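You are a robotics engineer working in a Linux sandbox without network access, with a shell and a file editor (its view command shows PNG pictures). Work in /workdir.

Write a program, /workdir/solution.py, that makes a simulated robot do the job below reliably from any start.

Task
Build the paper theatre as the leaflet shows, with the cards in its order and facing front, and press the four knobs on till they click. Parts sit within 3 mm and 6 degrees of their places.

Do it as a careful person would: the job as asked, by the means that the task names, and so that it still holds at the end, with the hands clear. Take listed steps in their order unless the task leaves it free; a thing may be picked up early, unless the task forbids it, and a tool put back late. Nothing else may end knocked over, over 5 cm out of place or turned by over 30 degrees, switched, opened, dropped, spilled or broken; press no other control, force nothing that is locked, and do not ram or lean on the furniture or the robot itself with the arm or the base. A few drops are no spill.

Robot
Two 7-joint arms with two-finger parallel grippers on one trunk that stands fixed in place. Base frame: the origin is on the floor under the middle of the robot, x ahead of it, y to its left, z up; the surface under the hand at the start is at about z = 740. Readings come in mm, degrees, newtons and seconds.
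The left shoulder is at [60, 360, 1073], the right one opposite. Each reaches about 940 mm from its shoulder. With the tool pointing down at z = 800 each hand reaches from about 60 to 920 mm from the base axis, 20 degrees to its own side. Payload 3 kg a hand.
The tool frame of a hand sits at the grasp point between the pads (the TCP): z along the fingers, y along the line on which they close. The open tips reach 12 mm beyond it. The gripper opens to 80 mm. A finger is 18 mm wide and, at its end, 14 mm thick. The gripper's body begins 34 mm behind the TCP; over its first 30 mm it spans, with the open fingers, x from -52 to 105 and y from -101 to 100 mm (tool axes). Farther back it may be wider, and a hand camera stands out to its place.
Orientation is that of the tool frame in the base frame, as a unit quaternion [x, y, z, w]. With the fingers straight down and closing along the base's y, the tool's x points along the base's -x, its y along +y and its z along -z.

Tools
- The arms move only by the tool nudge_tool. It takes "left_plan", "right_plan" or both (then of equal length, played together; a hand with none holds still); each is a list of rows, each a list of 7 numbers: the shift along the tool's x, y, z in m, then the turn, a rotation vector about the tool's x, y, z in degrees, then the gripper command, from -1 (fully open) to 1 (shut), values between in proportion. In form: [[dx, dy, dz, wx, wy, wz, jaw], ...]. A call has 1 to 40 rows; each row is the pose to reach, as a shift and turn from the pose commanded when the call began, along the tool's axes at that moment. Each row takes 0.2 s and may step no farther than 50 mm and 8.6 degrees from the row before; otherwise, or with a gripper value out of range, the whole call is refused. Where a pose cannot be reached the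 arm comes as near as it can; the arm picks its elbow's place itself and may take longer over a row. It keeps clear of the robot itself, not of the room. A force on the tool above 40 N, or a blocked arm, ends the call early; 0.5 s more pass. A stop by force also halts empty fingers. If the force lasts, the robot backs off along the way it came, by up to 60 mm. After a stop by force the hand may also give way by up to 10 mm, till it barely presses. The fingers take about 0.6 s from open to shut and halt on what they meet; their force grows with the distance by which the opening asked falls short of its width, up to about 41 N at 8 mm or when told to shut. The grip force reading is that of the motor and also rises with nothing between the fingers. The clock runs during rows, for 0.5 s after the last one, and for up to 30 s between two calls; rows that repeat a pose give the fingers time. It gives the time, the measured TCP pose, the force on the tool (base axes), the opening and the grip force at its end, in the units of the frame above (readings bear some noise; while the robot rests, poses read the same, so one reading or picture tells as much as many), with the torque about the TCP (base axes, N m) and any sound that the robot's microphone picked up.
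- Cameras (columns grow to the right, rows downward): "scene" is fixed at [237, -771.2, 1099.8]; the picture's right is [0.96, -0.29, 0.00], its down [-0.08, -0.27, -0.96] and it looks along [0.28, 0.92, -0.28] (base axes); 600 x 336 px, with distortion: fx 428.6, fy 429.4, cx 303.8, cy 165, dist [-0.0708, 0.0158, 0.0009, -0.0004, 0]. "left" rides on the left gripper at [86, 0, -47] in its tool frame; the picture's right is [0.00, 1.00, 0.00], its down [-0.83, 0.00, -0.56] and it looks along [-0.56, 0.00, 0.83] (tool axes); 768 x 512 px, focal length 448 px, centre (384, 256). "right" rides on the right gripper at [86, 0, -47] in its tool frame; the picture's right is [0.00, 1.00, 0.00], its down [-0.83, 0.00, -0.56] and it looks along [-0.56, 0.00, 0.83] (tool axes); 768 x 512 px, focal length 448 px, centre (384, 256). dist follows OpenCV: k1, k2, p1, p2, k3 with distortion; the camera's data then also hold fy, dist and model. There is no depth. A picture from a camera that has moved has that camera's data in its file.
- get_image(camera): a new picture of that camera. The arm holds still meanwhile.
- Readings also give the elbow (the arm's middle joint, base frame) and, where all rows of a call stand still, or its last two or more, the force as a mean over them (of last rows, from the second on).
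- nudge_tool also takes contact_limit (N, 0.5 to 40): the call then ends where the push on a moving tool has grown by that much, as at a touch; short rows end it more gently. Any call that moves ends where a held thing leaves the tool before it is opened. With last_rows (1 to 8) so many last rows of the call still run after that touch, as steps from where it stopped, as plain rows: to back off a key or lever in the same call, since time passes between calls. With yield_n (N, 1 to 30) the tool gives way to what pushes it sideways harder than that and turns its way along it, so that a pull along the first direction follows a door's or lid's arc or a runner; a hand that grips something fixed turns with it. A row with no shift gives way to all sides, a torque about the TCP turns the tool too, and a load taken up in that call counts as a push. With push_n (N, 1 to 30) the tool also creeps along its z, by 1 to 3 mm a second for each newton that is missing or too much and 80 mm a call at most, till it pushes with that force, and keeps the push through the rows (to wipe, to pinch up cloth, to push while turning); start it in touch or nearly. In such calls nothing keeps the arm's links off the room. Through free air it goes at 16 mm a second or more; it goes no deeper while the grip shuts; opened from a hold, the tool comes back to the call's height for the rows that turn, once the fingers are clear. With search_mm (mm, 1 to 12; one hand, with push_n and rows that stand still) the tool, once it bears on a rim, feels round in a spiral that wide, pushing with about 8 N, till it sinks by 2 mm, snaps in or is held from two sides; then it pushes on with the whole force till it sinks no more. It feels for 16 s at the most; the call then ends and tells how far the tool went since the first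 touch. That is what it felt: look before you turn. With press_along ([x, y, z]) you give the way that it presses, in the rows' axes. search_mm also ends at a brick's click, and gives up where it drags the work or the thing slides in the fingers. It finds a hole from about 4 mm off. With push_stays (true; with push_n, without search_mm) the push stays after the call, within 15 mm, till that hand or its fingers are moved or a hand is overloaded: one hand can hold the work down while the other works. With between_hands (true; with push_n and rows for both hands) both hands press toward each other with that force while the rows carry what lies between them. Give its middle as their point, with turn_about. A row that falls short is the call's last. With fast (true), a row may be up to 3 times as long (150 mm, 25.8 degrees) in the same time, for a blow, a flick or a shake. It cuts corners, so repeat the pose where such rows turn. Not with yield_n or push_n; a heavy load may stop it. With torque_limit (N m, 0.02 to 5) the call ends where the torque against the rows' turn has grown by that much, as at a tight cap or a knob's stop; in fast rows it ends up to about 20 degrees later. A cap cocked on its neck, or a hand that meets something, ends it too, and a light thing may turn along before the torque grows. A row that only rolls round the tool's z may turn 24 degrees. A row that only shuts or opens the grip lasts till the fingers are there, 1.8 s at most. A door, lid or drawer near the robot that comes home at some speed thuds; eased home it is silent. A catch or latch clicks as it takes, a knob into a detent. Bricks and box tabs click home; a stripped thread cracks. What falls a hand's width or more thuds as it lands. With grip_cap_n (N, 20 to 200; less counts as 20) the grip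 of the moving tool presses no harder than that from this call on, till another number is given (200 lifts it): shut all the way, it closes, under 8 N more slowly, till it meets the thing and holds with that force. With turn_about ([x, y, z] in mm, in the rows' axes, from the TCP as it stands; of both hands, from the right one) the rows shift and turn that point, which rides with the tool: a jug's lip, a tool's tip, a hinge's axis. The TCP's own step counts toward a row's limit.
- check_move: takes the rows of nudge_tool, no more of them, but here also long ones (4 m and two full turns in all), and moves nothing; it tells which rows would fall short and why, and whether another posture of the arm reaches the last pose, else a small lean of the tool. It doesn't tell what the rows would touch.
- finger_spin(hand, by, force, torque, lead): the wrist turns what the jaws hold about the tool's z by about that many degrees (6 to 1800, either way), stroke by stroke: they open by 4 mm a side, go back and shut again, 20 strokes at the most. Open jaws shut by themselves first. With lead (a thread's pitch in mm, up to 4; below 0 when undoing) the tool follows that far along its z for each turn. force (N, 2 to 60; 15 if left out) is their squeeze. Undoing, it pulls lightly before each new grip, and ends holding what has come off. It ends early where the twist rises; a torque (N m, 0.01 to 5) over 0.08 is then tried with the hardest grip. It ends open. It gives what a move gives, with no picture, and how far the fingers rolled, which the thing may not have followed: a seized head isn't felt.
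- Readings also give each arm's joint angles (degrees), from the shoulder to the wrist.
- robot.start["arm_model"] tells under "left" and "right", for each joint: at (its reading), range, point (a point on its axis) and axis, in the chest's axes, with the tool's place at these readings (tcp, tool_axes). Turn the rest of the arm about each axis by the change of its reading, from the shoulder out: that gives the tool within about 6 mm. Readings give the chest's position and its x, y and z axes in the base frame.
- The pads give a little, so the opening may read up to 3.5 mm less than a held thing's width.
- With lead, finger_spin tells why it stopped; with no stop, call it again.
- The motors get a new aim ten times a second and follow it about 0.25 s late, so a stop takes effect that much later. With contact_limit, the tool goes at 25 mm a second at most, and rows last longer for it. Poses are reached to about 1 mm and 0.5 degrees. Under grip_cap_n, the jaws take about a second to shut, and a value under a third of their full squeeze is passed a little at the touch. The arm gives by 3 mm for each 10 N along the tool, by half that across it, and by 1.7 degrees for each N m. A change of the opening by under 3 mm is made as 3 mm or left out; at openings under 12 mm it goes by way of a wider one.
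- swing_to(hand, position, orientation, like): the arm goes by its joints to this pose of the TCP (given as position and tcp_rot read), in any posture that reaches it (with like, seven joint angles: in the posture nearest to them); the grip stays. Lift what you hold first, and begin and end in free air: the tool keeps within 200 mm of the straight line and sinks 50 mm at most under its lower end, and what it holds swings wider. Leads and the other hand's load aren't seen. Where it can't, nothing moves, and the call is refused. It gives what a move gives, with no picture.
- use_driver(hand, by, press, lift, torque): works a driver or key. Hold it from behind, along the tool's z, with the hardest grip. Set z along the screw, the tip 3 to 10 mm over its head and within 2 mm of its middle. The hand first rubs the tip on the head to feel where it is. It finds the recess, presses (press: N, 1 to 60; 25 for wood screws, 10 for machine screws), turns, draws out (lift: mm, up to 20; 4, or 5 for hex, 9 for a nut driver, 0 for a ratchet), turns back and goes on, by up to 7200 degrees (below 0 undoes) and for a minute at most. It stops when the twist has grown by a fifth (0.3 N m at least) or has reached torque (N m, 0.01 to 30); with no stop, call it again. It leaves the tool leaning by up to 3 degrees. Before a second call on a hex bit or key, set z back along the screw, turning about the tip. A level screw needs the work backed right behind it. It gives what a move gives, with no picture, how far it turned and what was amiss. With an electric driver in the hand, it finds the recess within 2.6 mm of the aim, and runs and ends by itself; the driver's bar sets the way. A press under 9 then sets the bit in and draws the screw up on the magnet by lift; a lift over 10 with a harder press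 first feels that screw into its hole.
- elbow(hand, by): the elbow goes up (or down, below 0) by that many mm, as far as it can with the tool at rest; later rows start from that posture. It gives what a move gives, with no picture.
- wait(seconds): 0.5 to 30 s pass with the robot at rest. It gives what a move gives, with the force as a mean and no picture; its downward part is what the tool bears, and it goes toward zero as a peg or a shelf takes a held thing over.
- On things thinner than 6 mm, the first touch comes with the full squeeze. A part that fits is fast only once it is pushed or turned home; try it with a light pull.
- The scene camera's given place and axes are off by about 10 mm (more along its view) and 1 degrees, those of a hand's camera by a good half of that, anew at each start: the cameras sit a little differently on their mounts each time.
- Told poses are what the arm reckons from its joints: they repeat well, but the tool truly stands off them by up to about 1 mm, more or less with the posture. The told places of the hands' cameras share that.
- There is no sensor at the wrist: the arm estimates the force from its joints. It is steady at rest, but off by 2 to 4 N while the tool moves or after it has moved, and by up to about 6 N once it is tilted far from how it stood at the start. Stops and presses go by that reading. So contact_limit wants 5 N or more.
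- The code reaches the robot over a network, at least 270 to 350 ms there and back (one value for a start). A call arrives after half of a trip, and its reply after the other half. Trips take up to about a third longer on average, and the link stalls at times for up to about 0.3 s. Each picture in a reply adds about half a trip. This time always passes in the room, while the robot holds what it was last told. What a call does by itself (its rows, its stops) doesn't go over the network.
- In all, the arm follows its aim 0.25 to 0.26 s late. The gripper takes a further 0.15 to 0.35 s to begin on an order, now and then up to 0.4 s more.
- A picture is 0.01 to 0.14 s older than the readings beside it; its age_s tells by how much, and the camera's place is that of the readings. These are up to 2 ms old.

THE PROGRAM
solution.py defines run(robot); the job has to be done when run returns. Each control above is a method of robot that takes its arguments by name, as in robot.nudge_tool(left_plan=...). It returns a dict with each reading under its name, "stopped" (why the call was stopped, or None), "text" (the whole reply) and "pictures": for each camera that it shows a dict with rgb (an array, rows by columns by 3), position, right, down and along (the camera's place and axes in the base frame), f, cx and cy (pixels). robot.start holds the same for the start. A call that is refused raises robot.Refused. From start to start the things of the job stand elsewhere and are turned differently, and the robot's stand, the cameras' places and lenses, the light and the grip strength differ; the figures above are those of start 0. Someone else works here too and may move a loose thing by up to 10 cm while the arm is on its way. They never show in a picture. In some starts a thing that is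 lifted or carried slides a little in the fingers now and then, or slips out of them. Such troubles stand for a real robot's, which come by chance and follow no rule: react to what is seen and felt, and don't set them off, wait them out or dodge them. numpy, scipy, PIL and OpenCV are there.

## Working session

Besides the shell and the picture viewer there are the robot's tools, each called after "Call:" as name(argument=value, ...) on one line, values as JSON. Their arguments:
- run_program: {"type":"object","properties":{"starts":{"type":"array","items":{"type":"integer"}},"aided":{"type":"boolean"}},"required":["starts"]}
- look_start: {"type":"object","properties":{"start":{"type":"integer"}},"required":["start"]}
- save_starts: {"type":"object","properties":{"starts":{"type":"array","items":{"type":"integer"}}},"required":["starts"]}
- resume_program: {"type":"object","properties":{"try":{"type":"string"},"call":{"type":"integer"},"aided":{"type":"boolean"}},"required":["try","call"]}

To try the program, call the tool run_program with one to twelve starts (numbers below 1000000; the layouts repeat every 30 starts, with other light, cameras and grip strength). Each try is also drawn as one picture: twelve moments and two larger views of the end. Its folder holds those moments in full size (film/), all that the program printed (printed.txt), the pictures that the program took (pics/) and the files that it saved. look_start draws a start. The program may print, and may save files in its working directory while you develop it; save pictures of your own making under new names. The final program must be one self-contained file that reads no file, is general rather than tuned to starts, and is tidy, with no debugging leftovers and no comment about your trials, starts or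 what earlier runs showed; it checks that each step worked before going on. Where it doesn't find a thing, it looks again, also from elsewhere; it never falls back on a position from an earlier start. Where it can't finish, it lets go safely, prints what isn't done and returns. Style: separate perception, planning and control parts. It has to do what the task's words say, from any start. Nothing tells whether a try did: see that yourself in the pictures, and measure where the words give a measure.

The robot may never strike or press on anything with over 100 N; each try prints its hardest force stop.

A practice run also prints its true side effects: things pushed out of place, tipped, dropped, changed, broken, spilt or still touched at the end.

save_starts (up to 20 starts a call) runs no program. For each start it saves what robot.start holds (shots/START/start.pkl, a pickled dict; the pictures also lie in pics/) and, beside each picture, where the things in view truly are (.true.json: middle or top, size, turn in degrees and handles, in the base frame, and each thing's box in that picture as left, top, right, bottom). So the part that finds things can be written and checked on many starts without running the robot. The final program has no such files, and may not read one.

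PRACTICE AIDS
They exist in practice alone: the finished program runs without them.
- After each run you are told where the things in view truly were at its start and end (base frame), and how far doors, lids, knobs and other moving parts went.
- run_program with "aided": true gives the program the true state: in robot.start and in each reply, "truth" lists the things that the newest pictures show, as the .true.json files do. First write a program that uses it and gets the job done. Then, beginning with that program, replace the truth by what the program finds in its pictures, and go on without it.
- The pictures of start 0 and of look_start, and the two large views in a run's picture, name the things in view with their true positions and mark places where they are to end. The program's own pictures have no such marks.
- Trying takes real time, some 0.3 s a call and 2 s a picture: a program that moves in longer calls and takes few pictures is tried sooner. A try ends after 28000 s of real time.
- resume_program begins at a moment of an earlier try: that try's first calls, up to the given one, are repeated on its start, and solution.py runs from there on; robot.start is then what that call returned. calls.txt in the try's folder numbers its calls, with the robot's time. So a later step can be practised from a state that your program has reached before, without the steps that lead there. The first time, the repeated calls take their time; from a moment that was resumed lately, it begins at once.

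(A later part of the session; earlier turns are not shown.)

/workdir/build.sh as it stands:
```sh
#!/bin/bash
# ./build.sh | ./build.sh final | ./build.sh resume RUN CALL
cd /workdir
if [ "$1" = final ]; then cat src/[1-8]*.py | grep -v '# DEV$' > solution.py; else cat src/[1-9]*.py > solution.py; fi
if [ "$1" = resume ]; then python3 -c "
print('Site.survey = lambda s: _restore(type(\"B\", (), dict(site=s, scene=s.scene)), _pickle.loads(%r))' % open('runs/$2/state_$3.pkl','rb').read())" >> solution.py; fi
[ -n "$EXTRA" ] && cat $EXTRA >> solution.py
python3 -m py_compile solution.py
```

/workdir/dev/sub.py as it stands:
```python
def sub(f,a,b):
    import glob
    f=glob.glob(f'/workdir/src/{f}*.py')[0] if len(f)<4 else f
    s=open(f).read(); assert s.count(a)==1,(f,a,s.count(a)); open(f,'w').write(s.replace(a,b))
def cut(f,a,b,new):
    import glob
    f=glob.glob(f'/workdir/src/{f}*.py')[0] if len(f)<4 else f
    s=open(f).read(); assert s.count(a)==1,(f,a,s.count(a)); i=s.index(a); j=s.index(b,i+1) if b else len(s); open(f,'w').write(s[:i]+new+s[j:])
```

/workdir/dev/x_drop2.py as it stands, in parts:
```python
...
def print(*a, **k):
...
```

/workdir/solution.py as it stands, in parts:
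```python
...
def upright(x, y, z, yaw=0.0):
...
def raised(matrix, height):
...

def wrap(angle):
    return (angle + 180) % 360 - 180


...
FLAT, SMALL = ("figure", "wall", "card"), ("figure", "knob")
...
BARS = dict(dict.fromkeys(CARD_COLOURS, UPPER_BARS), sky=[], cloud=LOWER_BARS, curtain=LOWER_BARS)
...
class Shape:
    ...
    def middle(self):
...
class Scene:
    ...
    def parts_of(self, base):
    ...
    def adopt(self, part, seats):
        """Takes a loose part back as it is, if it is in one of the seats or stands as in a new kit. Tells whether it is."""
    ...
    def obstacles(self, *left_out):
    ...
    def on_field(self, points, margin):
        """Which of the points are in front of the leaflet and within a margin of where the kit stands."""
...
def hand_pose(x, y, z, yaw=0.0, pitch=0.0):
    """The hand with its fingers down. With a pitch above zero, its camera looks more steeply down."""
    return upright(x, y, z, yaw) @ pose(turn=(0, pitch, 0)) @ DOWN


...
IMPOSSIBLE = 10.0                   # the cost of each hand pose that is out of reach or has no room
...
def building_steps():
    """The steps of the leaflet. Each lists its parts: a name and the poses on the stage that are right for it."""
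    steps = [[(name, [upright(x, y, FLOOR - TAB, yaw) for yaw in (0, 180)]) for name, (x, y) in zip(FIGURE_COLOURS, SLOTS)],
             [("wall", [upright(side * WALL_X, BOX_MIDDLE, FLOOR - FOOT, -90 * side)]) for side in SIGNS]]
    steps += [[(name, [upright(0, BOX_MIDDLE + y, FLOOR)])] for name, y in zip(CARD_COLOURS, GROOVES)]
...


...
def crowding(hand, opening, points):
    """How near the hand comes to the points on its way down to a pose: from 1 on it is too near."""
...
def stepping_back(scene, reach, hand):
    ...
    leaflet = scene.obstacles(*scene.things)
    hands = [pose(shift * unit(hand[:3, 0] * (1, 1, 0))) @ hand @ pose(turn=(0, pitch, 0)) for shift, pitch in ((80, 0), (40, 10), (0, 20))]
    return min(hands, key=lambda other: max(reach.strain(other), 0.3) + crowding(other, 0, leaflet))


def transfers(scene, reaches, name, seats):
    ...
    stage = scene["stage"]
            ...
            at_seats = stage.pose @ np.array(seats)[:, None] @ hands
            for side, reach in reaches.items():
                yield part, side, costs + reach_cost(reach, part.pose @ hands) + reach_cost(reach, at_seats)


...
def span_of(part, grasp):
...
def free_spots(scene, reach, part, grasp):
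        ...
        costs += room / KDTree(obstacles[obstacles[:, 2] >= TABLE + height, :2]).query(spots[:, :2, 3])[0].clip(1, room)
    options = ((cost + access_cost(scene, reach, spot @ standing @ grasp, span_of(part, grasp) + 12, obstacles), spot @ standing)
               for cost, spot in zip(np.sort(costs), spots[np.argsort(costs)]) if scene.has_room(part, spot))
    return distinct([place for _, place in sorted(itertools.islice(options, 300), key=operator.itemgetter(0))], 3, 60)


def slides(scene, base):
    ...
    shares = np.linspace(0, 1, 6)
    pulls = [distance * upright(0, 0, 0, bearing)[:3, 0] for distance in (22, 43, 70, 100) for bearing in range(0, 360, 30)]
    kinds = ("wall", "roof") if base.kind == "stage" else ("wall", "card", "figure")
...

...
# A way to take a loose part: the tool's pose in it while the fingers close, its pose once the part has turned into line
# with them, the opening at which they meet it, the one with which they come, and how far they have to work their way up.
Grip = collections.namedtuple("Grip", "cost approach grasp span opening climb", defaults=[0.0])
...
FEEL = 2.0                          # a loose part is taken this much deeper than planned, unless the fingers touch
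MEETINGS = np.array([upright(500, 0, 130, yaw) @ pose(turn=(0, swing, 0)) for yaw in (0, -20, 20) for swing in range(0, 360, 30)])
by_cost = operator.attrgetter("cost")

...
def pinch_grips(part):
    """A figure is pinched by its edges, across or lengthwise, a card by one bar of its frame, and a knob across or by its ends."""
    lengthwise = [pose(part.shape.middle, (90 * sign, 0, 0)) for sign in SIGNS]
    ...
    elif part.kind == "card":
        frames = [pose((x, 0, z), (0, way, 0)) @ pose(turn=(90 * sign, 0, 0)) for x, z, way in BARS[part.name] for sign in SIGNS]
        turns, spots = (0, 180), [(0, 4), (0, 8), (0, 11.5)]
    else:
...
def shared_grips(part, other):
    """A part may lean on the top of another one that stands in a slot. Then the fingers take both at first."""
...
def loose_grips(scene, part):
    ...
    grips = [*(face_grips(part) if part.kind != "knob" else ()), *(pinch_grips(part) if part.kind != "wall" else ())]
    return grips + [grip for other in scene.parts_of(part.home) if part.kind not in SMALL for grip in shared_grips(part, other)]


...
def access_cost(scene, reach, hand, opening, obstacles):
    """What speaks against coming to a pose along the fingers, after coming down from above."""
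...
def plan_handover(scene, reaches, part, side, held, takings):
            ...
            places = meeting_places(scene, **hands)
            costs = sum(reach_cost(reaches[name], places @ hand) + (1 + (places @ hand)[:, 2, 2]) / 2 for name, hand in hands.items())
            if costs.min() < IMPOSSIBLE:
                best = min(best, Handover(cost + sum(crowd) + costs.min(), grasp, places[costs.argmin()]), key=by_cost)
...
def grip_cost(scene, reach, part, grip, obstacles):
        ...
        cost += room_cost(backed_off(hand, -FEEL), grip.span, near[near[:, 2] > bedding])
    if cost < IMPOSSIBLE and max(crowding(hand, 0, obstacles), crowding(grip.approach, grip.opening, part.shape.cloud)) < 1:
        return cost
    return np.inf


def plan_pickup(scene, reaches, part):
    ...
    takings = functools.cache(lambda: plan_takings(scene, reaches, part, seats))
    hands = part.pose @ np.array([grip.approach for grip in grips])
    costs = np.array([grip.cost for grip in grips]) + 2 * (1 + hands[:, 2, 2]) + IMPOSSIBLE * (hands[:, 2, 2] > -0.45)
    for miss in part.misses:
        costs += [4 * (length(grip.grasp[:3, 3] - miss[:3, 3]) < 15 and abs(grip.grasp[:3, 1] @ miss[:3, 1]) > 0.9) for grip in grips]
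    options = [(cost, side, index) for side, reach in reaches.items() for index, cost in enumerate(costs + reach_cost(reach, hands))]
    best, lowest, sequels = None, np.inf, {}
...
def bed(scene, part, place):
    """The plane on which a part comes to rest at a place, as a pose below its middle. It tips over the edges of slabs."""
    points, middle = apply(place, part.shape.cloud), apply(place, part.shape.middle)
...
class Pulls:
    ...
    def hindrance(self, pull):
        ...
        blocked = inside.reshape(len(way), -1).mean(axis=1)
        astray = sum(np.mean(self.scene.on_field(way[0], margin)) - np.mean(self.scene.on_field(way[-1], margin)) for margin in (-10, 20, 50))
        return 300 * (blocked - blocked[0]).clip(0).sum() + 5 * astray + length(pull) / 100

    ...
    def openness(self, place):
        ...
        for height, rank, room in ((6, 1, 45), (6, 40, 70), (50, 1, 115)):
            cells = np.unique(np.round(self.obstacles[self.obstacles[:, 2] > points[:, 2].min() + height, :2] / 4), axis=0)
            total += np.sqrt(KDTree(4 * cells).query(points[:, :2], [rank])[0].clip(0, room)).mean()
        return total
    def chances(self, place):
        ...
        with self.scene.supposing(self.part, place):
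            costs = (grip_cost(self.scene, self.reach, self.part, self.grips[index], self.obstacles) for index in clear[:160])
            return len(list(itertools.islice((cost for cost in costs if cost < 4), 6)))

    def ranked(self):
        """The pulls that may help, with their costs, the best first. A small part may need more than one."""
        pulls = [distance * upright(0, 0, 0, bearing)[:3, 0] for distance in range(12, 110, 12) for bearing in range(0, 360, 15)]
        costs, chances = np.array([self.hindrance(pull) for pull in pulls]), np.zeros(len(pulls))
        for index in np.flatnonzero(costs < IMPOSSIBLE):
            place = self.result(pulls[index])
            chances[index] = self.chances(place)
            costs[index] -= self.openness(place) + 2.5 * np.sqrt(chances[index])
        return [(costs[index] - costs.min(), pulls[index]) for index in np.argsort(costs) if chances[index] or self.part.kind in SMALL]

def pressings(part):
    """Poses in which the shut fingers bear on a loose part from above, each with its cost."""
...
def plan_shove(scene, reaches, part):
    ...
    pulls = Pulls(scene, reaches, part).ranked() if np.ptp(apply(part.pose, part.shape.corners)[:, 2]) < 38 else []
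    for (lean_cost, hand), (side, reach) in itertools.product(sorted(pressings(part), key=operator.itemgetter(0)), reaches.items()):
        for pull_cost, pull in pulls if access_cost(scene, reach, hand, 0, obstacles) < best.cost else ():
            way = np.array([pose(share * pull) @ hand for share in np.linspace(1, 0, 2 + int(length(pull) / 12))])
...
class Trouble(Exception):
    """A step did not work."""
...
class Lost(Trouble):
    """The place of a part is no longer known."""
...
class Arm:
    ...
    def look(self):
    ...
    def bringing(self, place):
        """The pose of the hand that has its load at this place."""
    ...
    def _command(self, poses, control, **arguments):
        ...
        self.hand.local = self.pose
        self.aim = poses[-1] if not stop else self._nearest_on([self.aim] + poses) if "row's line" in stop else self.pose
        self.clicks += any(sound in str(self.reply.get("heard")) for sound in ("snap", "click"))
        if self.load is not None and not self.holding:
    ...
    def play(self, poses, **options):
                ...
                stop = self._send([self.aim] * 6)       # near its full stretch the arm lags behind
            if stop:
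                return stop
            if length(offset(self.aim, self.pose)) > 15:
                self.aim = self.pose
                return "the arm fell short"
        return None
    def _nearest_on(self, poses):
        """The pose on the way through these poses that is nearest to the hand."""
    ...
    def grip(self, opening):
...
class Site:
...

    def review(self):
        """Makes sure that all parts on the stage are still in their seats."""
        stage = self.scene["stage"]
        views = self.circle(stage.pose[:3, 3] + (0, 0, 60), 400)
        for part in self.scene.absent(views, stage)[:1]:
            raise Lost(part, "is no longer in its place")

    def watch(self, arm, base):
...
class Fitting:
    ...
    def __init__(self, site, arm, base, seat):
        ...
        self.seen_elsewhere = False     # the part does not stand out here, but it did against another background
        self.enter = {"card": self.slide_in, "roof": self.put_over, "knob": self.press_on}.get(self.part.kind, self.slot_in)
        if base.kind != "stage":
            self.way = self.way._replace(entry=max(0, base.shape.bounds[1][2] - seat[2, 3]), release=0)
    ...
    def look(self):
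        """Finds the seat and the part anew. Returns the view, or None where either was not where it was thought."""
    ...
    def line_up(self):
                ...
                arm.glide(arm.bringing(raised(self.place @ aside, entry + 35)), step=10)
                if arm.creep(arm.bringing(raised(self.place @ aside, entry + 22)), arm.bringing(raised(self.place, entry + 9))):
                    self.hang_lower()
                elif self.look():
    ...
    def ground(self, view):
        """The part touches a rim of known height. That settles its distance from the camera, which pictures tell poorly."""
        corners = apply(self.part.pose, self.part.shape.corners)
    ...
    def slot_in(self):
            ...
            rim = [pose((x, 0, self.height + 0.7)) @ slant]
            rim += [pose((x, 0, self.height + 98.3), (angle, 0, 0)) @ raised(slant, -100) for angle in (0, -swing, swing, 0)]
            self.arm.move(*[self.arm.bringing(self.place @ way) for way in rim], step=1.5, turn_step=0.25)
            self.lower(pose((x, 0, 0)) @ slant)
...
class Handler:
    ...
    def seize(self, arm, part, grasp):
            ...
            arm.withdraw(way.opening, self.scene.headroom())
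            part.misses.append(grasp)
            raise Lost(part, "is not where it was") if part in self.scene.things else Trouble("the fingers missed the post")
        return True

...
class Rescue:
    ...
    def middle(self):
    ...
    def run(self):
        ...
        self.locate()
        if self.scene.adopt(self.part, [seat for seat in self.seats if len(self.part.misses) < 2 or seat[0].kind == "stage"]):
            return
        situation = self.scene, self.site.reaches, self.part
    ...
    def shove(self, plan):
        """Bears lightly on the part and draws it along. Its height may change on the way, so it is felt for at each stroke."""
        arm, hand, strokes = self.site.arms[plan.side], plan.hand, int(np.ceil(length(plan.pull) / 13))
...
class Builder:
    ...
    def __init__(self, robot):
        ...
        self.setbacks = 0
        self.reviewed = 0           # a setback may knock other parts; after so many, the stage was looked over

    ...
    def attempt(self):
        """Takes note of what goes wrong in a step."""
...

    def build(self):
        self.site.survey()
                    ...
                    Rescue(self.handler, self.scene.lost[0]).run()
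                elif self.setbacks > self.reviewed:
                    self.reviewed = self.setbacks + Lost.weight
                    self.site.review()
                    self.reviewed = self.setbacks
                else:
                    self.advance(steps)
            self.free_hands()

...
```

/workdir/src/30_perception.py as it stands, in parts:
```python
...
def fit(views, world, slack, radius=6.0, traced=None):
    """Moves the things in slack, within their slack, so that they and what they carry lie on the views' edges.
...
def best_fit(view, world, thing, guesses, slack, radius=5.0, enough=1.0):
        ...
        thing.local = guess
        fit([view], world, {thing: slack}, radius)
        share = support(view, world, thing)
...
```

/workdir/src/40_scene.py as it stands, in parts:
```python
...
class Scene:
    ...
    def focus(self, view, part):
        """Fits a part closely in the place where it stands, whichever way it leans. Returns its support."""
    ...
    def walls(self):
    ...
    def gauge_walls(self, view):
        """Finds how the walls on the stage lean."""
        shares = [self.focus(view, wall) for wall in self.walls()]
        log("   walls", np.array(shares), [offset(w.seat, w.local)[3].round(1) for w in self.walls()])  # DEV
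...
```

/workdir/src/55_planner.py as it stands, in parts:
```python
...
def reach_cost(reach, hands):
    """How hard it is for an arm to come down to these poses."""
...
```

```bash
cd /workdir/dev && cat > e.py <<'EOF'
from sub import *
sub('55','for yaw in (0, 180)]) for name, (x, y) in zip','for yaw in (0, 180)])\n              for name, (x, y) in zip')
sub('55','pitch, 0)) for shift, pitch in ((80','pitch, 0))\n             for shift, pitch in ((80')
sub('56','''    options = ((cost + access_cost(scene, reach, spot @ standing @ grasp, span_of(part, grasp) + 12, obstacles), spot @ standing)
''','''    opening = span_of(part, grasp) + 12
    options = ((cost + access_cost(scene, reach, spot @ standing @ grasp, opening, obstacles), spot @ standing)
''')
sub('56','[distance * upright(0, 0, 0, bearing)[:3, 0] for distance in (22, 43, 70, 100) for bearing in range(0, 360, 30)]','level_shifts((22, 43, 70, 100), 30)')
sub('57','[distance * upright(0, 0, 0, bearing)[:3, 0] for distance in range(12, 110, 12) for bearing in range(0, 360, 15)]','level_shifts(range(12, 110, 12), 15)')
sub('10','''def wrap(angle):''','''def level_shifts(distances, step):
    """Shifts by these distances to all sides, one for each step of the bearing."""
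    return [distance * upright(0, 0, 0, bearing)[:3, 0] for distance in distances for bearing in range(0, 360, step)]


def wrap(angle):''')
sub('57','''# with them, the opening at which they meet it, the one with which they come, and how far they have to work their way up.''','''# with them, the opening at which they meet it, the one with which they come, and how far they have to climb up it.''')
sub('57','swing, 0)) for yaw in (0, -20, 20)','swing, 0))\n                     for yaw in (0, -20, 20)')
sub('57','A figure is pinched by its edges, across or lengthwise, a card by one bar of its frame, and a knob across or by its ends.','A figure is pinched by its edges, a card by one bar of its frame, and a knob across or by its ends.')
sub('57','0, 0)) for x, z, way in BARS','0, 0))\n                  for x, z, way in BARS')
sub('57','''    return grips + [grip for other in scene.parts_of(part.home) if part.kind not in SMALL for grip in shared_grips(part, other)]
''','''    props = [] if part.kind in SMALL else scene.parts_of(part.home)
    return grips + [grip for other in props for grip in shared_grips(part, other)]
''')
sub('57','[:, 2, 2]) / 2 for name, hand in hands.items())','[:, 2, 2]) / 2\n                        for name, hand in hands.items())')
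sub('57','''    if cost < IMPOSSIBLE and max(crowding(hand, 0, obstacles), crowding(grip.approach, grip.opening, part.shape.cloud)) < 1:
        return cost
    return np.inf
''','''        if max(crowding(hand, 0, obstacles), crowding(grip.approach, grip.opening, part.shape.cloud)) >= 1:
            cost += IMPOSSIBLE
    return cost if cost < IMPOSSIBLE else np.inf
''')
sub('57','> 0.9) for grip in grips]','> 0.9)\n                  for grip in grips]')
sub('57','in reaches.items() for index, cost in enumerate','in reaches.items()\n               for index, cost in enumerate')
sub('57','The plane on which a part comes to rest at a place, as a pose below its middle. It tips over the edges of slabs.','The plane on which a part comes to rest at a place, as a pose below its middle. It may tip over an edge.')
sub('57','''        astray = sum(np.mean(self.scene.on_field(way[0], margin)) - np.mean(self.scene.on_field(way[-1], margin)) for margin''','''        astray = sum(np.mean(self.scene.on_field(way[0], margin)) - np.mean(self.scene.on_field(way[-1], margin))
                     for margin''')
sub('57','''            cells = np.unique(np.round(self.obstacles[self.obstacles[:, 2] > points[:, 2].min() + height, :2] / 4), axis=0)
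''','''            higher = self.obstacles[self.obstacles[:, 2] > points[:, 2].min() + height]
            cells = np.unique(np.round(higher[:, :2] / 4), axis=0)
''')
sub('57','self.obstacles) for index in clear[:160])','self.obstacles)\n                     for index in clear[:160])')
sub('57','pulls[index]) for index in np.argsort(costs) if chances','pulls[index])\n                for index in np.argsort(costs) if chances')
sub('57','''    for (lean_cost, hand), (side, reach) in itertools.product(sorted(pressings(part), key=operator.itemgetter(0)), reaches.items()):
''','''    hands = sorted(pressings(part), key=operator.itemgetter(0))
    for (lean_cost, hand), (side, reach) in itertools.product(hands, reaches.items()):
''')
sub('60','''        self.aim = poses[-1] if not stop else self._nearest_on([self.aim] + poses) if "row's line" in stop else self.pose
''','''        if stop:
            self.aim = self._nearest_on([self.aim] + poses) if "row's line" in stop else self.pose
        else:
            self.aim = poses[-1]
''')
sub('68','''        self.enter = {"card": self.slide_in, "roof": self.put_over, "knob": self.press_on}.get(self.part.kind, self.slot_in)
''','''        entries = {"card": self.slide_in, "roof": self.put_over, "knob": self.press_on}
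        self.enter = entries.get(self.part.kind, self.slot_in)
''')
sub('68','entry + 22)), arm.bringing(','entry + 22)),\n                             arm.bringing(')
sub('68','That settles its distance from the camera, which pictures tell poorly.','That tells its distance from the camera better than pictures do.')
sub('68','raised(slant, -100) for angle','raised(slant, -100)\n                    for angle')
sub('70','''            part.misses.append(grasp)
            raise Lost(part, "is not where it was") if part in self.scene.things else Trouble("the fingers missed the post")
''','''            if part.kind == "post":
                raise Trouble("the fingers missed the post")
            part.misses.append(grasp)
            raise Lost(part, "is not where it was")
''')
sub('75','''        if self.scene.adopt(self.part, [seat for seat in self.seats if len(self.part.misses) < 2 or seat[0].kind == "stage"]):
''','''        trusted = [(base, seat) for base, seat in self.seats if base.kind == "stage" or len(self.part.misses) < 2]
        if self.scene.adopt(self.part, trusted):
''')
sub('75','Its height may change on the way, so it is felt for at each stroke.','Its height may change, so it is felt for at each stroke.')
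cut('80','''                elif self.setbacks > self.reviewed:''','''                else:
                    self.advance''','''                elif self.setbacks > self.reviewed:
                    self.review()
''')
sub('80','''    def build(self):''','''    def review(self):
        """Looks the stage over after a setback. What that brings to light does not call for another look."""
        with self.attempt():
            self.site.review()
        self.reviewed = self.setbacks

    def build(self):''')
sub('80','# a setback may knock other parts; after so many, the stage was looked over','# the count of setbacks when the stage was last looked over')
EOF
python3 e.py; cd ..; ./build.sh final; awk 'length>120' solution.py; cat > dev/unused.py <<'EOF'
import ast,collections,re
s=open('/workdir/solution.py').read(); t=ast.parse(s); W=collections.Counter(re.findall(r'\w+',s))
for n in ast.walk(t):
    if isinstance(n,(ast.FunctionDef,ast.ClassDef)) and W[n.name]<2: print('def',n.name)
    if isinstance(n,ast.alias) and W[n.asname or n.name]<2: print('import',n.name)
    if isinstance(n,ast.Name) and isinstance(n.ctx,ast.Store) and W[n.id]<2: print('name',n.id)
    if isinstance(n,ast.Attribute) and isinstance(n.ctx,ast.Store) and W[n.attr]<2: print('attr',n.attr)
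    if isinstance(n,ast.FunctionDef):
        L={m.id for m in ast.walk(n) if isinstance(m,ast.Name) and isinstance(m.ctx,ast.Load)}
        S={m.id for m in ast.walk(n) if isinstance(m,ast.Name) and isinstance(m.ctx,ast.Store)}|{a.arg for a in n.args.args}
        if S-L-{'_','self'}: print(n.name,S-L-{'_','self'})
EOF
python3 dev/unused.py; ./build.sh; cp -r src bak/src_1030
```

```text
        for cost, grasp in zip(costs + reach_cost(reach, np.array(way)[:, None] @ part.local @ hands).max(axis=0), hands):
top_features {'low'}
def __getitem__
gauge_walls {'shares'}
```

```bash
cd /workdir/dev && grep -n "low" ../src/30* | head; cat > e.py <<'EOF'
from sub import *
sub('56','''        for cost, grasp in zip(costs + reach_cost(reach, np.array(way)[:, None] @ part.local @ hands).max(axis=0), hands):
''','''        strains = reach_cost(reach, np.array(way)[:, None] @ part.local @ hands).max(axis=0)
        for cost, grasp in zip(costs + strains, hands):
''')
cut('40','''        shares = [self.focus(view, wall)''','''        fit([view]''','''        for wall in self.walls():
            self.focus(view, wall)
''')
EOF
python3 e.py; cd ..; ./build.sh
```

```text
180:        for x, y, radius, low, high in self.thing.shape.rods:
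185:                lines.append(((*point, low), (*point, high), (0, 0, 0)))
315:    low, high = base.shape.bounds
```

Call:
run_program(starts=[176,177,178,179,180,181,182,183,184,185,186,187])

```text
start 176: the program ran to its end; ended at 736 s after 340 calls; force stops 0; side effects: none; picture: runs/048_start176/film.png
truly, at the start (base frame, mm): theatre stage middle [680.0, 39.0, 809.0], turned 29.0 degrees; side wall middle [733.0, -167.0, 801.0], turned -94.0 degrees; side wall middle [728.0, -237.0, 801.0], turned 86.0 degrees; sky card middle [721.0, 279.0, 795.0], turned -93.0 degrees; cloud card middle [515.0, 290.0, 795.0], turned -93.0 degrees; mountain card middle [638.0, 283.0, 795.0], turned -93.0 degrees; hill card middle [472.0, 292.0, 795.0], turned -93.0 degrees; lake card middle [598.0, 285.0, 795.0], turned -93.0 degrees; meadow card middle [679.0, 281.0, 795.0], turned -93.0 degrees; curtain card middle [557.0, 288.0, 795.0], turned -93.0 degrees; theatre roof middle [576.0, -241.0, 760.0], turned -82.0 degrees; tree figure middle [446.0, 21.0, 771.0], turned -88.0 degrees; house figure middle [442.0, 131.0, 767.0], turned -88.0 degrees; boat figure middle [444.0, 76.0, 769.0], turned -88.0 degrees; roof knob middle [453.0, -123.0, 759.0], turned -94.0 degrees; roof knob middle [449.0, -167.0, 759.0], turned -94.0 degrees
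truly, at the end (base frame, mm): theatre stage middle [649.0, 12.0, 809.0], turned 23.0 degrees; side wall middle [580.0, 0.0, 804.0], turned 23.0 degrees; side wall middle [705.0, 53.0, 804.0], turned -157.0 degrees; sky card middle [624.0, 68.0, 808.0], turned 23.0 degrees; cloud card middle [631.0, 54.0, 808.0], turned 23.0 degrees; mountain card middle [636.0, 40.0, 808.0], turned 23.0 degrees; hill card middle [642.0, 26.0, 808.0], turned 23.0 degrees; lake card middle [648.0, 13.0, 808.0], turned 23.0 degrees; meadow card middle [654.0, -1.0, 808.0], turned 23.0 degrees; curtain card middle [660.0, -15.0, 808.0], turned 23.0 degrees; theatre roof middle [642.0, 27.0, 880.0], turned -157.0 degrees; tree figure middle [625.0, -66.0, 775.0], turned -157.0 degrees; house figure middle [673.0, -45.0, 771.0], turned -157.0 degrees; boat figure middle [721.0, -24.0, 773.0], turned -157.0 degrees; roof knob middle [587.0, -43.0, 877.0], turned -97.0 degrees; roof knob middle [554.0, 34.0, 877.0], turned -67.0 degrees
The theatre is built.
real 758 cpu 59

start 177: the program ran to its end; ended at 2838 s after 1056 calls; force stops 0; side effects: theatre knob3 on the floor; picture: runs/048_start177/film.png
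truly, at the start (base frame, mm): theatre stage middle [642.0, 68.0, 809.0], turned -145.0 degrees; side wall middle [741.0, -198.0, 801.0], turned -93.0 degrees; side wall middle [737.0, -268.0, 801.0], turned 87.0 degrees; sky card middle [694.0, 297.0, 795.0], turned -86.0 degrees; cloud card middle [489.0, 283.0, 795.0], turned -86.0 degrees; mountain card middle [612.0, 291.0, 795.0], turned -86.0 degrees; hill card middle [446.0, 280.0, 795.0], turned -86.0 degrees; lake card middle [572.0, 289.0, 795.0], turned -86.0 degrees; meadow card middle [653.0, 294.0, 795.0], turned -86.0 degrees; curtain card middle [531.0, 286.0, 795.0], turned -86.0 degrees; theatre roof middle [591.0, -191.0, 760.0], turned -88.0 degrees; tree figure middle [483.0, -9.0, 771.0], turned -79.0 degrees; house figure middle [462.0, 99.0, 767.0], turned -79.0 degrees; boat figure middle [472.0, 45.0, 769.0], turned -79.0 degrees; roof knob middle [454.0, -136.0, 759.0], turned -89.0 degrees; roof knob middle [455.0, -181.0, 759.0], turned -89.0 degrees
truly, at the end (base frame, mm): theatre stage middle [662.0, 62.0, 809.0], turned -126.0 degrees; side wall middle [635.0, -2.0, 804.0], turned 54.0 degrees; side wall middle [715.0, 108.0, 804.0], turned -126.0 degrees; sky card middle [711.0, 26.0, 808.0], turned -126.0 degrees; cloud card middle [699.0, 35.0, 808.0], turned -126.0 degrees; lake card middle [663.0, 61.0, 808.0], turned -126.0 degrees; meadow card middle [651.0, 71.0, 808.0], turned -126.0 degrees; curtain card middle [639.0, 80.0, 808.0], turned -126.0 degrees; theatre roof middle [675.0, 53.0, 880.0], turned -126.0 degrees; tree figure middle [643.0, 140.0, 775.0], turned -126.0 degrees; house figure middle [612.0, 98.0, 771.0], turned -126.0 degrees; boat figure middle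 [581.0, 56.0, 773.0], turned -126.0 degrees; roof knob middle [687.0, 140.0, 877.0], turned -90.0 degrees; roof knob middle [755.0, 91.0, 877.0], turned -65.0 degrees; roof knob middle [595.0, 14.0, 877.0], turned -66.0 degrees; purple brush pen middle [528.0, -563.0, 759.0], turned -90.0 degrees
Setback: the hill slipped out of the fingers.
Setback: the knob slipped out of the fingers.
Setback: the knob is nowhere to be seen.
Setback: the knob is nowhere to be seen.
Setback: the knob is nowhere to be seen.
Setback: the knob is nowhere to be seen.
Not done: knob
real 2396 cpu 572

start 178: the program ran to its end; ended at 833 s after 391 calls; force stops 0; side effects: none; picture: runs/048_start178/film.png
truly, at the start (base frame, mm): theatre stage middle [722.0, -83.0, 809.0], turned -103.0 degrees; side wall middle [829.0, -262.0, 801.0], turned -76.0 degrees; side wall middle [846.0, -330.0, 801.0], turned 104.0 degrees; sky card middle [831.0, 183.0, 795.0], turned -79.0 degrees; cloud card middle [629.0, 142.0, 795.0], turned -79.0 degrees; mountain card middle [750.0, 167.0, 795.0], turned -79.0 degrees; hill card middle [587.0, 134.0, 795.0], turned -79.0 degrees; lake card middle [711.0, 159.0, 795.0], turned -79.0 degrees; meadow card middle [790.0, 175.0, 795.0], turned -79.0 degrees; curtain card middle [670.0, 151.0, 795.0], turned -79.0 degrees; theatre roof middle [667.0, -320.0, 760.0], turned -100.0 degrees; tree figure middle [570.0, -140.0, 771.0], turned -78.0 degrees; house figure middle [548.0, -32.0, 767.0], turned -78.0 degrees; boat figure middle [559.0, -86.0, 769.0], turned -78.0 degrees; roof knob middle [559.0, -211.0, 759.0], turned -93.0 degrees; roof knob middle [557.0, -256.0, 759.0], turned -93.0 degrees
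truly, at the end (base frame, mm): theatre stage middle [685.0, -113.0, 809.0], turned -87.0 degrees; side wall middle [698.0, -45.0, 804.0], turned -87.0 degrees; side wall middle [704.0, -180.0, 804.0], turned 93.0 degrees; sky card middle [746.0, -110.0, 808.0], turned -87.0 degrees; cloud card middle [731.0, -111.0, 808.0], turned -87.0 degrees; mountain card middle [716.0, -111.0, 808.0], turned -87.0 degrees; hill card middle [701.0, -112.0, 808.0], turned -87.0 degrees; lake card middle [686.0, -114.0, 808.0], turned -87.0 degrees; meadow card middle [671.0, -114.0, 808.0], turned -87.0 degrees; curtain card middle [656.0, -115.0, 808.0], turned -87.0 degrees; theatre roof middle [701.0, -113.0, 880.0], turned -87.0 degrees; tree figure middle [621.0, -64.0, 775.0], turned -87.0 degrees; house figure middle [623.0, -116.0, 771.0], turned -87.0 degrees; boat figure middle [626.0, -168.0, 773.0], turned -87.0 degrees; roof knob middle [739.0, -33.0, 877.0], turned -27.0 degrees; roof knob middle [663.0, -192.0, 877.0], turned -117.0 degrees
Setback: the wall slipped out of the fingers.
The theatre is built.
real 857 cpu 66

start 179: the program ran to its end; ended at 730 s after 345 calls; force stops 0; side effects: none; picture: runs/048_start179/film.png
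truly, at the start (base frame, mm): theatre stage middle [694.0, 31.0, 809.0], turned -63.0 degrees; side wall middle [706.0, -182.0, 801.0], turned -87.0 degrees; side wall middle [709.0, -252.0, 801.0], turned 93.0 degrees; sky card middle [696.0, 247.0, 795.0], turned -93.0 degrees; cloud card middle [490.0, 256.0, 795.0], turned -93.0 degrees; mountain card middle [614.0, 251.0, 795.0], turned -93.0 degrees; hill card middle [448.0, 258.0, 795.0], turned -93.0 degrees; lake card middle [573.0, 252.0, 795.0], turned -93.0 degrees; meadow card middle [654.0, 249.0, 795.0], turned -93.0 degrees; curtain card middle [532.0, 254.0, 795.0], turned -93.0 degrees; theatre roof middle [557.0, -202.0, 760.0], turned -90.0 degrees; tree figure middle [484.0, 7.0, 771.0], turned -72.0 degrees; house figure middle [451.0, 111.0, 767.0], turned -72.0 degrees; boat figure middle [467.0, 59.0, 769.0], turned -72.0 degrees; roof knob middle [436.0, -128.0, 759.0], turned -88.0 degrees; roof knob middle [437.0, -173.0, 759.0], turned -88.0 degrees
truly, at the end (base frame, mm): theatre stage middle [683.0, 12.0, 809.0], turned -88.0 degrees; side wall middle [695.0, 81.0, 804.0], turned -88.0 degrees; side wall middle [701.0, -55.0, 804.0], turned 92.0 degrees; sky card middle [744.0, 15.0, 808.0], turned -87.0 degrees; cloud card middle [728.0, 14.0, 808.0], turned -87.0 degrees; mountain card middle [713.0, 13.0, 808.0], turned -87.0 degrees; hill card middle [699.0, 14.0, 808.0], turned -87.0 degrees; lake card middle [683.0, 12.0, 808.0], turned -87.0 degrees; meadow card middle [668.0, 11.0, 808.0], turned -87.0 degrees; curtain card middle [653.0, 11.0, 808.0], turned -87.0 degrees; theatre roof middle [699.0, 13.0, 880.0], turned -88.0 degrees; tree figure middle [618.0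, 61.0, 775.0], turned -88.0 degrees; house figure middle [620.0, 10.0, 771.0], turned -88.0 degrees; boat figure middle [622.0, -42.0, 773.0], turned -88.0 degrees; roof knob middle [653.0, 89.0, 877.0], turned -87.0 degrees; roof knob middle [660.0, -66.0, 877.0], turned -147.0 degrees
The theatre is built.
real 792 cpu 53

start 180: the program ran to its end; ended at 909 s after 403 calls; force stops 0; side effects: none; picture: runs/048_start180/film.png
truly, at the start (base frame, mm): theatre stage middle [593.0, 35.0, 809.0], turned 140.0 degrees; side wall middle [638.0, -155.0, 801.0], turned -91.0 degrees; side wall middle [636.0, -225.0, 801.0], turned 89.0 degrees; sky card middle [699.0, 252.0, 795.0], turned -93.0 degrees; cloud card middle [493.0, 262.0, 795.0], turned -93.0 degrees; mountain card middle [617.0, 256.0, 795.0], turned -93.0 degrees; hill card middle [451.0, 264.0, 795.0], turned -93.0 degrees; lake card middle [576.0, 258.0, 795.0], turned -93.0 degrees; meadow card middle [657.0, 254.0, 795.0], turned -93.0 degrees; curtain card middle [535.0, 260.0, 795.0], turned -93.0 degrees; theatre roof middle [469.0, -206.0, 760.0], turned -75.0 degrees; tree figure middle [383.0, 8.0, 771.0], turned -104.0 degrees; house figure middle [411.0, 114.0, 767.0], turned -104.0 degrees; boat figure middle [397.0, 61.0, 769.0], turned -104.0 degrees; roof knob middle [348.0, -110.0, 759.0], turned -96.0 degrees; roof knob middle [343.0, -155.0, 759.0], turned -96.0 degrees
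truly, at the end (base frame, mm): theatre stage middle [613.0, 10.0, 809.0], turned 164.0 degrees; side wall middle [544.0, 13.0, 804.0], turned -16.0 degrees; side wall middle [674.0, -24.0, 804.0], turned 164.0 degrees; sky card middle [597.0, -49.0, 808.0], turned 164.0 degrees; cloud card middle [601.0, -35.0, 808.0], turned 165.0 degrees; mountain card middle [605.0, -20.0, 808.0], turned 164.0 degrees; hill card middle [609.0, -6.0, 808.0], turned 165.0 degrees; lake card middle [613.0, 9.0, 808.0], turned 164.0 degrees; meadow card middle [617.0, 24.0, 808.0], turned 164.0 degrees; curtain card middle [621.0, 38.0, 808.0], turned 164.0 degrees; theatre roof middle [609.0, -5.0, 880.0], turned -16.0 degrees; tree figure middle [680.0, 56.0, 775.0], turned 164.0 degrees; house figure middle [630.0, 69.0, 771.0], turned -16.0 degrees; boat figure middle [580.0, 83.0, 773.0], turned 164.0 degrees; roof knob middle [695.0, 14.0, 877.0], turned -106.0 degrees; roof knob middle [673.0, -67.0, 877.0], turned -106.0 degrees
Setback: the hill slipped out of the fingers.
The theatre is built.
real 927 cpu 74

start 181: the program ran to its end; ended at 994 s after 425 calls; force stops 0; side effects: none; picture: runs/048_start181/film.png
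truly, at the start (base frame, mm): theatre stage middle [684.0, 77.0, 809.0], turned 157.0 degrees; side wall middle [767.0, -116.0, 801.0], turned -55.0 degrees; side wall middle [807.0, -173.0, 801.0], turned 125.0 degrees; sky card middle [825.0, 327.0, 795.0], turned -88.0 degrees; cloud card middle [619.0, 320.0, 795.0], turned -88.0 degrees; mountain card middle [743.0, 324.0, 795.0], turned -88.0 degrees; hill card middle [577.0, 318.0, 795.0], turned -88.0 degrees; lake card middle [703.0, 323.0, 795.0], turned -88.0 degrees; meadow card middle [783.0, 325.0, 795.0], turned -88.0 degrees; curtain card middle [661.0, 321.0, 795.0], turned -88.0 degrees; theatre roof middle [604.0, -163.0, 760.0], turned -87.0 degrees; tree figure middle [504.0, 78.0, 771.0], turned -101.0 degrees; house figure middle [524.0, 186.0, 767.0], turned -101.0 degrees; boat figure middle [514.0, 132.0, 769.0], turned -101.0 degrees; roof knob middle [498.0, -101.0, 759.0], turned -92.0 degrees; roof knob middle [497.0, -146.0, 759.0], turned -92.0 degrees
truly, at the end (base frame, mm): theatre stage middle [681.0, 48.0, 809.0], turned 175.0 degrees; side wall middle [747.0, 25.0, 804.0], turned 175.0 degrees; side wall middle [612.0, 39.0, 804.0], turned -5.0 degrees; sky card middle [675.0, -13.0, 808.0], turned 175.0 degrees; cloud card middle [676.0, 2.0, 808.0], turned 174.0 degrees; mountain card middle [678.0, 17.0, 808.0], turned 174.0 degrees; hill card middle [680.0, 32.0, 808.0], turned 174.0 degrees; lake card middle [680.0, 47.0, 808.0], turned 174.0 degrees; meadow card middle [683.0, 62.0, 808.0], turned 174.0 degrees; curtain card middle [684.0, 77.0, 808.0], turned 174.0 degrees; theatre roof middle [679.0, 31.0, 880.0], turned -5.0 degrees; tree figure middle [739.0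, 105.0, 775.0], turned 174.0 degrees; house figure middle [687.0, 110.0, 771.0], turned -5.0 degrees; roof knob middle [606.0, 81.0, 877.0], turned -64.0 degrees; roof knob middle [598.0, -3.0, 877.0], turned -96.0 degrees; roof knob middle [761.0, 66.0, 877.0], turned -66.0 degrees
Setback: the wall slipped out of the fingers.
The theatre is built.
real 1016 cpu 105

start 182: the program ran to its end; ended at 770 s after 356 calls; force stops 0; side effects: none; picture: runs/048_start182/film.png
truly, at the start (base frame, mm): theatre stage middle [796.0, -21.0, 809.0], turned -85.0 degrees; side wall middle [837.0, -215.0, 801.0], turned -99.0 degrees; side wall middle [825.0, -284.0, 801.0], turned 81.0 degrees; sky card middle [872.0, 247.0, 795.0], turned -81.0 degrees; cloud card middle [668.0, 215.0, 795.0], turned -81.0 degrees; mountain card middle [791.0, 234.0, 795.0], turned -81.0 degrees; hill card middle [627.0, 208.0, 795.0], turned -81.0 degrees; lake card middle [751.0, 228.0, 795.0], turned -81.0 degrees; meadow card middle [831.0, 241.0, 795.0], turned -81.0 degrees; curtain card middle [710.0, 221.0, 795.0], turned -81.0 degrees; theatre roof middle [659.0, -233.0, 760.0], turned -89.0 degrees; tree figure middle [552.0, -30.0, 771.0], turned -109.0 degrees; house figure middle [588.0, 74.0, 767.0], turned -109.0 degrees; boat figure middle [570.0, 22.0, 769.0], turned -109.0 degrees; roof knob middle [560.0, -138.0, 759.0], turned -98.0 degrees; roof knob middle [553.0, -183.0, 759.0], turned -98.0 degrees
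truly, at the end (base frame, mm): theatre stage middle [697.0, -21.0, 809.0], turned -99.0 degrees; side wall middle [724.0, 43.0, 804.0], turned -99.0 degrees; side wall middle [703.0, -91.0, 804.0], turned 81.0 degrees; sky card middle [758.0, -31.0, 808.0], turned -99.0 degrees; cloud card middle [743.0, -29.0, 808.0], turned -99.0 degrees; mountain card middle [728.0, -26.0, 808.0], turned -99.0 degrees; lake card middle [698.0, -21.0, 808.0], turned -99.0 degrees; meadow card middle [683.0, -19.0, 808.0], turned -99.0 degrees; curtain card middle [669.0, -16.0, 808.0], turned -99.0 degrees; theatre roof middle [713.0, -24.0, 880.0], turned -99.0 degrees; tree figure middle [645.0, 40.0, 775.0], turned -99.0 degrees; house figure middle [636.0, -11.0, 771.0], turned -99.0 degrees; boat figure middle [628.0, -62.0, 773.0], turned -99.0 degrees; roof knob middle [659.0, -94.0, 877.0], turned -99.0 degrees; roof knob middle [684.0, 60.0, 877.0], turned -69.0 degrees; roof knob middle [742.0, -107.0, 877.0], turned -100.0 degrees
The theatre is built.
real 824 cpu 60

start 183: the program ran to its end; ended at 787 s after 356 calls; force stops 0; side effects: none; picture: runs/048_start183/film.png
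truly, at the start (base frame, mm): theatre stage middle [667.0, 25.0, 809.0], turned 99.0 degrees; side wall middle [796.0, -194.0, 801.0], turned -107.0 degrees; side wall middle [776.0, -261.0, 801.0], turned 73.0 degrees; sky card middle [748.0, 248.0, 795.0], turned -92.0 degrees; cloud card middle [542.0, 255.0, 795.0], turned -92.0 degrees; mountain card middle [666.0, 251.0, 795.0], turned -92.0 degrees; hill card middle [500.0, 256.0, 795.0], turned -92.0 degrees; lake card middle [625.0, 252.0, 795.0], turned -92.0 degrees; meadow card middle [706.0, 250.0, 795.0], turned -92.0 degrees; curtain card middle [584.0, 254.0, 795.0], turned -92.0 degrees; theatre roof middle [620.0, -205.0, 760.0], turned -87.0 degrees; tree figure middle [528.0, -48.0, 771.0], turned -75.0 degrees; house figure middle [499.0, 58.0, 767.0], turned -75.0 degrees; boat figure middle [514.0, 5.0, 769.0], turned -75.0 degrees; roof knob middle [503.0, -166.0, 759.0], turned -95.0 degrees; roof knob middle [499.0, -211.0, 759.0], turned -95.0 degrees
truly, at the end (base frame, mm): theatre stage middle [682.0, 30.0, 809.0], turned 93.0 degrees; side wall middle [663.0, 97.0, 804.0], turned -87.0 degrees; side wall middle [669.0, -39.0, 804.0], turned 93.0 degrees; sky card middle [621.0, 26.0, 808.0], turned 93.0 degrees; cloud card middle [636.0, 28.0, 808.0], turned 93.0 degrees; mountain card middle [651.0, 29.0, 808.0], turned 93.0 degrees; hill card middle [666.0, 29.0, 808.0], turned 93.0 degrees; lake card middle [681.0, 30.0, 808.0], turned 93.0 degrees; meadow card middle [696.0, 31.0, 808.0], turned 93.0 degrees; curtain card middle [711.0, 32.0, 808.0], turned 93.0 degrees; theatre roof middle [666.0, 29.0, 880.0], turned -87.0 degrees; tree figure middle [746.0, -19.0,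 775.0], turned -88.0 degrees; house figure middle [744.0, 33.0, 771.0], turned -87.0 degrees; boat figure middle [742.0, 84.0, 773.0], turned -87.0 degrees; roof knob middle [628.0, -51.0, 877.0], turned -87.0 degrees; roof knob middle [704.0, 109.0, 877.0], turned -57.0 degrees
The theatre is built.
real 848 cpu 54

start 184: the program ran to its end; ended at 724 s after 348 calls; force stops 0; side effects: none; picture: runs/048_start184/film.png
truly, at the start (base frame, mm): theatre stage middle [600.0, -116.0, 809.0], turned -89.0 degrees; side wall middle [678.0, -353.0, 801.0], turned -105.0 degrees; side wall middle [660.0, -421.0, 801.0], turned 75.0 degrees; sky card middle [678.0, 121.0, 795.0], turned -81.0 degrees; cloud card middle [474.0, 89.0, 795.0], turned -81.0 degrees; mountain card middle [596.0, 108.0, 795.0], turned -81.0 degrees; hill card middle [432.0, 82.0, 795.0], turned -81.0 degrees; lake card middle [557.0, 102.0, 795.0], turned -81.0 degrees; meadow card middle [636.0, 115.0, 795.0], turned -81.0 degrees; curtain card middle [515.0, 95.0, 795.0], turned -81.0 degrees; theatre roof middle [499.0, -333.0, 760.0], turned -89.0 degrees; tree figure middle [457.0, -151.0, 771.0], turned -74.0 degrees; house figure middle [427.0, -45.0, 767.0], turned -74.0 degrees; boat figure middle [442.0, -98.0, 769.0], turned -74.0 degrees; roof knob middle [395.0, -263.0, 759.0], turned -86.0 degrees; roof knob middle [398.0, -308.0, 759.0], turned -86.0 degrees
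truly, at the end (base frame, mm): theatre stage middle [600.0, -118.0, 809.0], turned -90.0 degrees; side wall middle [616.0, -50.0, 804.0], turned -90.0 degrees; side wall middle [617.0, -185.0, 804.0], turned 90.0 degrees; sky card middle [662.0, -118.0, 808.0], turned -90.0 degrees; cloud card middle [647.0, -117.0, 808.0], turned -90.0 degrees; hill card middle [616.0, -117.0, 808.0], turned -90.0 degrees; lake card middle [602.0, -117.0, 808.0], turned -90.0 degrees; meadow card middle [586.0, -117.0, 808.0], turned -90.0 degrees; curtain card middle [571.0, -118.0, 808.0], turned -90.0 degrees; theatre roof middle [616.0, -118.0, 880.0], turned -90.0 degrees; tree figure middle [538.0, -66.0, 775.0], turned -90.0 degrees; house figure middle [539.0, -118.0, 771.0], turned -89.0 degrees; boat figure middle [539.0, -170.0, 773.0], turned -89.0 degrees; roof knob middle [658.0, -39.0, 877.0], turned -90.0 degrees; roof knob middle [574.0, -40.0, 877.0], turned -90.0 degrees; roof knob middle [575.0, -196.0, 877.0], turned -30.0 degrees
Setback: the lake is no longer in its place.
Not done: lake
real 764 cpu 51

start 185: the program ran to its end; ended at 753 s after 342 calls; force stops 0; side effects: none; picture: runs/048_start185/film.png
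truly, at the start (base frame, mm): theatre stage middle [584.0, 44.0, 809.0], turned 68.0 degrees; side wall middle [655.0, -203.0, 801.0], turned -88.0 degrees; side wall middle [657.0, -273.0, 801.0], turned 92.0 degrees; sky card middle [721.0, 256.0, 795.0], turned -94.0 degrees; cloud card middle [515.0, 268.0, 795.0], turned -94.0 degrees; mountain card middle [639.0, 261.0, 795.0], turned -94.0 degrees; hill card middle [473.0, 271.0, 795.0], turned -94.0 degrees; lake card middle [599.0, 263.0, 795.0], turned -94.0 degrees; meadow card middle [679.0, 258.0, 795.0], turned -94.0 degrees; curtain card middle [557.0, 266.0, 795.0], turned -94.0 degrees; theatre roof middle [504.0, -224.0, 760.0], turned -90.0 degrees; tree figure middle [413.0, -48.0, 771.0], turned -91.0 degrees; house figure middle [415.0, 62.0, 767.0], turned -91.0 degrees; boat figure middle [414.0, 7.0, 769.0], turned -91.0 degrees; roof knob middle [383.0, -170.0, 759.0], turned -83.0 degrees; roof knob middle [388.0, -214.0, 759.0], turned -83.0 degrees
truly, at the end (base frame, mm): theatre stage middle [626.0, 41.0, 809.0], turned 51.0 degrees; side wall middle [570.0, -2.0, 804.0], turned 51.0 degrees; side wall middle [655.0, 104.0, 804.0], turned -129.0 degrees; sky card middle [579.0, 80.0, 808.0], turned 51.0 degrees; cloud card middle [590.0, 70.0, 808.0], turned 51.0 degrees; mountain card middle [601.0, 60.0, 808.0], turned 51.0 degrees; hill card middle [613.0, 51.0, 808.0], turned 51.0 degrees; lake card middle [625.0, 42.0, 808.0], turned 51.0 degrees; meadow card middle [637.0, 32.0, 808.0], turned 51.0 degrees; curtain card middle [648.0, 23.0, 808.0], turned 51.0 degrees; theatre roof middle [613.0, 51.0, 880.0], turned -128.0 degrees; tree figure middle [642.0, -39.0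, 775.0], turned -129.0 degrees; house figure middle [674.0, 2.0, 771.0], turned -128.0 degrees; boat figure middle [706.0, 43.0, 773.0], turned -129.0 degrees; roof knob middle [695.0, 85.0, 877.0], turned -68.0 degrees; roof knob middle [629.0, 138.0, 877.0], turned -68.0 degrees
The theatre is built.
real 780 cpu 62

start 186: the program ran to its end; ended at 710 s after 337 calls; force stops 0; side effects: none; picture: runs/048_start186/film.png
truly, at the start (base frame, mm): theatre stage middle [737.0, 36.0, 809.0], turned -72.0 degrees; side wall middle [822.0, -172.0, 801.0], turned -59.0 degrees; side wall middle [859.0, -232.0, 801.0], turned 121.0 degrees; sky card middle [868.0, 295.0, 795.0], turned -81.0 degrees; cloud card middle [664.0, 261.0, 795.0], turned -81.0 degrees; mountain card middle [787.0, 281.0, 795.0], turned -81.0 degrees; hill card middle [623.0, 254.0, 795.0], turned -81.0 degrees; lake card middle [747.0, 275.0, 795.0], turned -81.0 degrees; meadow card middle [827.0, 288.0, 795.0], turned -81.0 degrees; curtain card middle [706.0, 268.0, 795.0], turned -81.0 degrees; theatre roof middle [648.0, -195.0, 760.0], turned -91.0 degrees; tree figure middle [550.0, 46.0, 771.0], turned -84.0 degrees; house figure middle [538.0, 156.0, 767.0], turned -84.0 degrees; boat figure middle [544.0, 101.0, 769.0], turned -84.0 degrees; roof knob middle [537.0, -116.0, 759.0], turned -85.0 degrees; roof knob middle [541.0, -161.0, 759.0], turned -85.0 degrees
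truly, at the end (base frame, mm): theatre stage middle [701.0, 16.0, 809.0], turned -97.0 degrees; side wall middle [724.0, 82.0, 804.0], turned -97.0 degrees; side wall middle [708.0, -53.0, 804.0], turned 83.0 degrees; sky card middle [761.0, 10.0, 808.0], turned -97.0 degrees; cloud card middle [746.0, 10.0, 808.0], turned -97.0 degrees; hill card middle [717.0, 14.0, 808.0], turned -97.0 degrees; lake card middle [702.0, 16.0, 808.0], turned -97.0 degrees; meadow card middle [687.0, 19.0, 808.0], turned -97.0 degrees; curtain card middle [671.0, 20.0, 808.0], turned -97.0 degrees; theatre roof middle [716.0, 14.0, 880.0], turned -97.0 degrees; tree figure middle [645.0, 75.0, 775.0], turned -97.0 degrees; house figure middle [639.0, 23.0, 771.0], turned -97.0 degrees; boat figure middle [632.0, -28.0, 773.0], turned -97.0 degrees; roof knob middle [684.0, 96.0, 877.0], turned -97.0 degrees; roof knob middle [768.0, 86.0, 877.0], turned -97.0 degrees; roof knob middle [665.0, -58.0, 877.0], turned -127.0 degrees
The theatre is built.
real 751 cpu 49

start 187: the program ran to its end; ended at 753 s after 344 calls; force stops 0; side effects: none; picture: runs/048_start187/film.png
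truly, at the start (base frame, mm): theatre stage middle [686.0, 111.0, 809.0], turned 155.0 degrees; side wall middle [732.0, -150.0, 801.0], turned -86.0 degrees; side wall middle [737.0, -220.0, 801.0], turned 94.0 degrees; sky card middle [699.0, 326.0, 795.0], turned -92.0 degrees; cloud card middle [493.0, 333.0, 795.0], turned -92.0 degrees; mountain card middle [617.0, 329.0, 795.0], turned -92.0 degrees; hill card middle [451.0, 334.0, 795.0], turned -92.0 degrees; lake card middle [577.0, 330.0, 795.0], turned -92.0 degrees; meadow card middle [657.0, 327.0, 795.0], turned -92.0 degrees; curtain card middle [535.0, 331.0, 795.0], turned -92.0 degrees; theatre roof middle [559.0, -181.0, 760.0], turned -93.0 degrees; tree figure middle [484.0, 16.0, 771.0], turned -93.0 degrees; house figure middle [489.0, 126.0, 767.0], turned -93.0 degrees; boat figure middle [486.0, 71.0, 769.0], turned -93.0 degrees; roof knob middle [440.0, -66.0, 759.0], turned -87.0 degrees; roof knob middle [443.0, -111.0, 759.0], turned -87.0 degrees
truly, at the end (base frame, mm): theatre stage middle [694.0, 77.0, 809.0], turned 163.0 degrees; side wall middle [625.0, 82.0, 804.0], turned -17.0 degrees; side wall middle [754.0, 41.0, 804.0], turned 163.0 degrees; sky card middle [676.0, 19.0, 808.0], turned 162.0 degrees; cloud card middle [680.0, 33.0, 808.0], turned 162.0 degrees; mountain card middle [684.0, 48.0, 808.0], turned 162.0 degrees; hill card middle [689.0, 62.0, 808.0], turned 162.0 degrees; lake card middle [693.0, 76.0, 808.0], turned 163.0 degrees; meadow card middle [699.0, 90.0, 808.0], turned 163.0 degrees; curtain card middle [703.0, 105.0, 808.0], turned 163.0 degrees; theatre roof middle [689.0, 62.0, 880.0], turned -17.0 degrees; tree figure middle [762.0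, 120.0, 775.0], turned -17.0 degrees; house figure middle [713.0, 136.0, 771.0], turned -17.0 degrees; boat figure middle [663.0, 151.0, 773.0], turned -17.0 degrees; roof knob middle [602.0, 45.0, 877.0], turned -77.0 degrees; roof knob middle [628.0, 125.0, 877.0], turned -78.0 degrees
The theatre is built.
real 803 cpu 63
```

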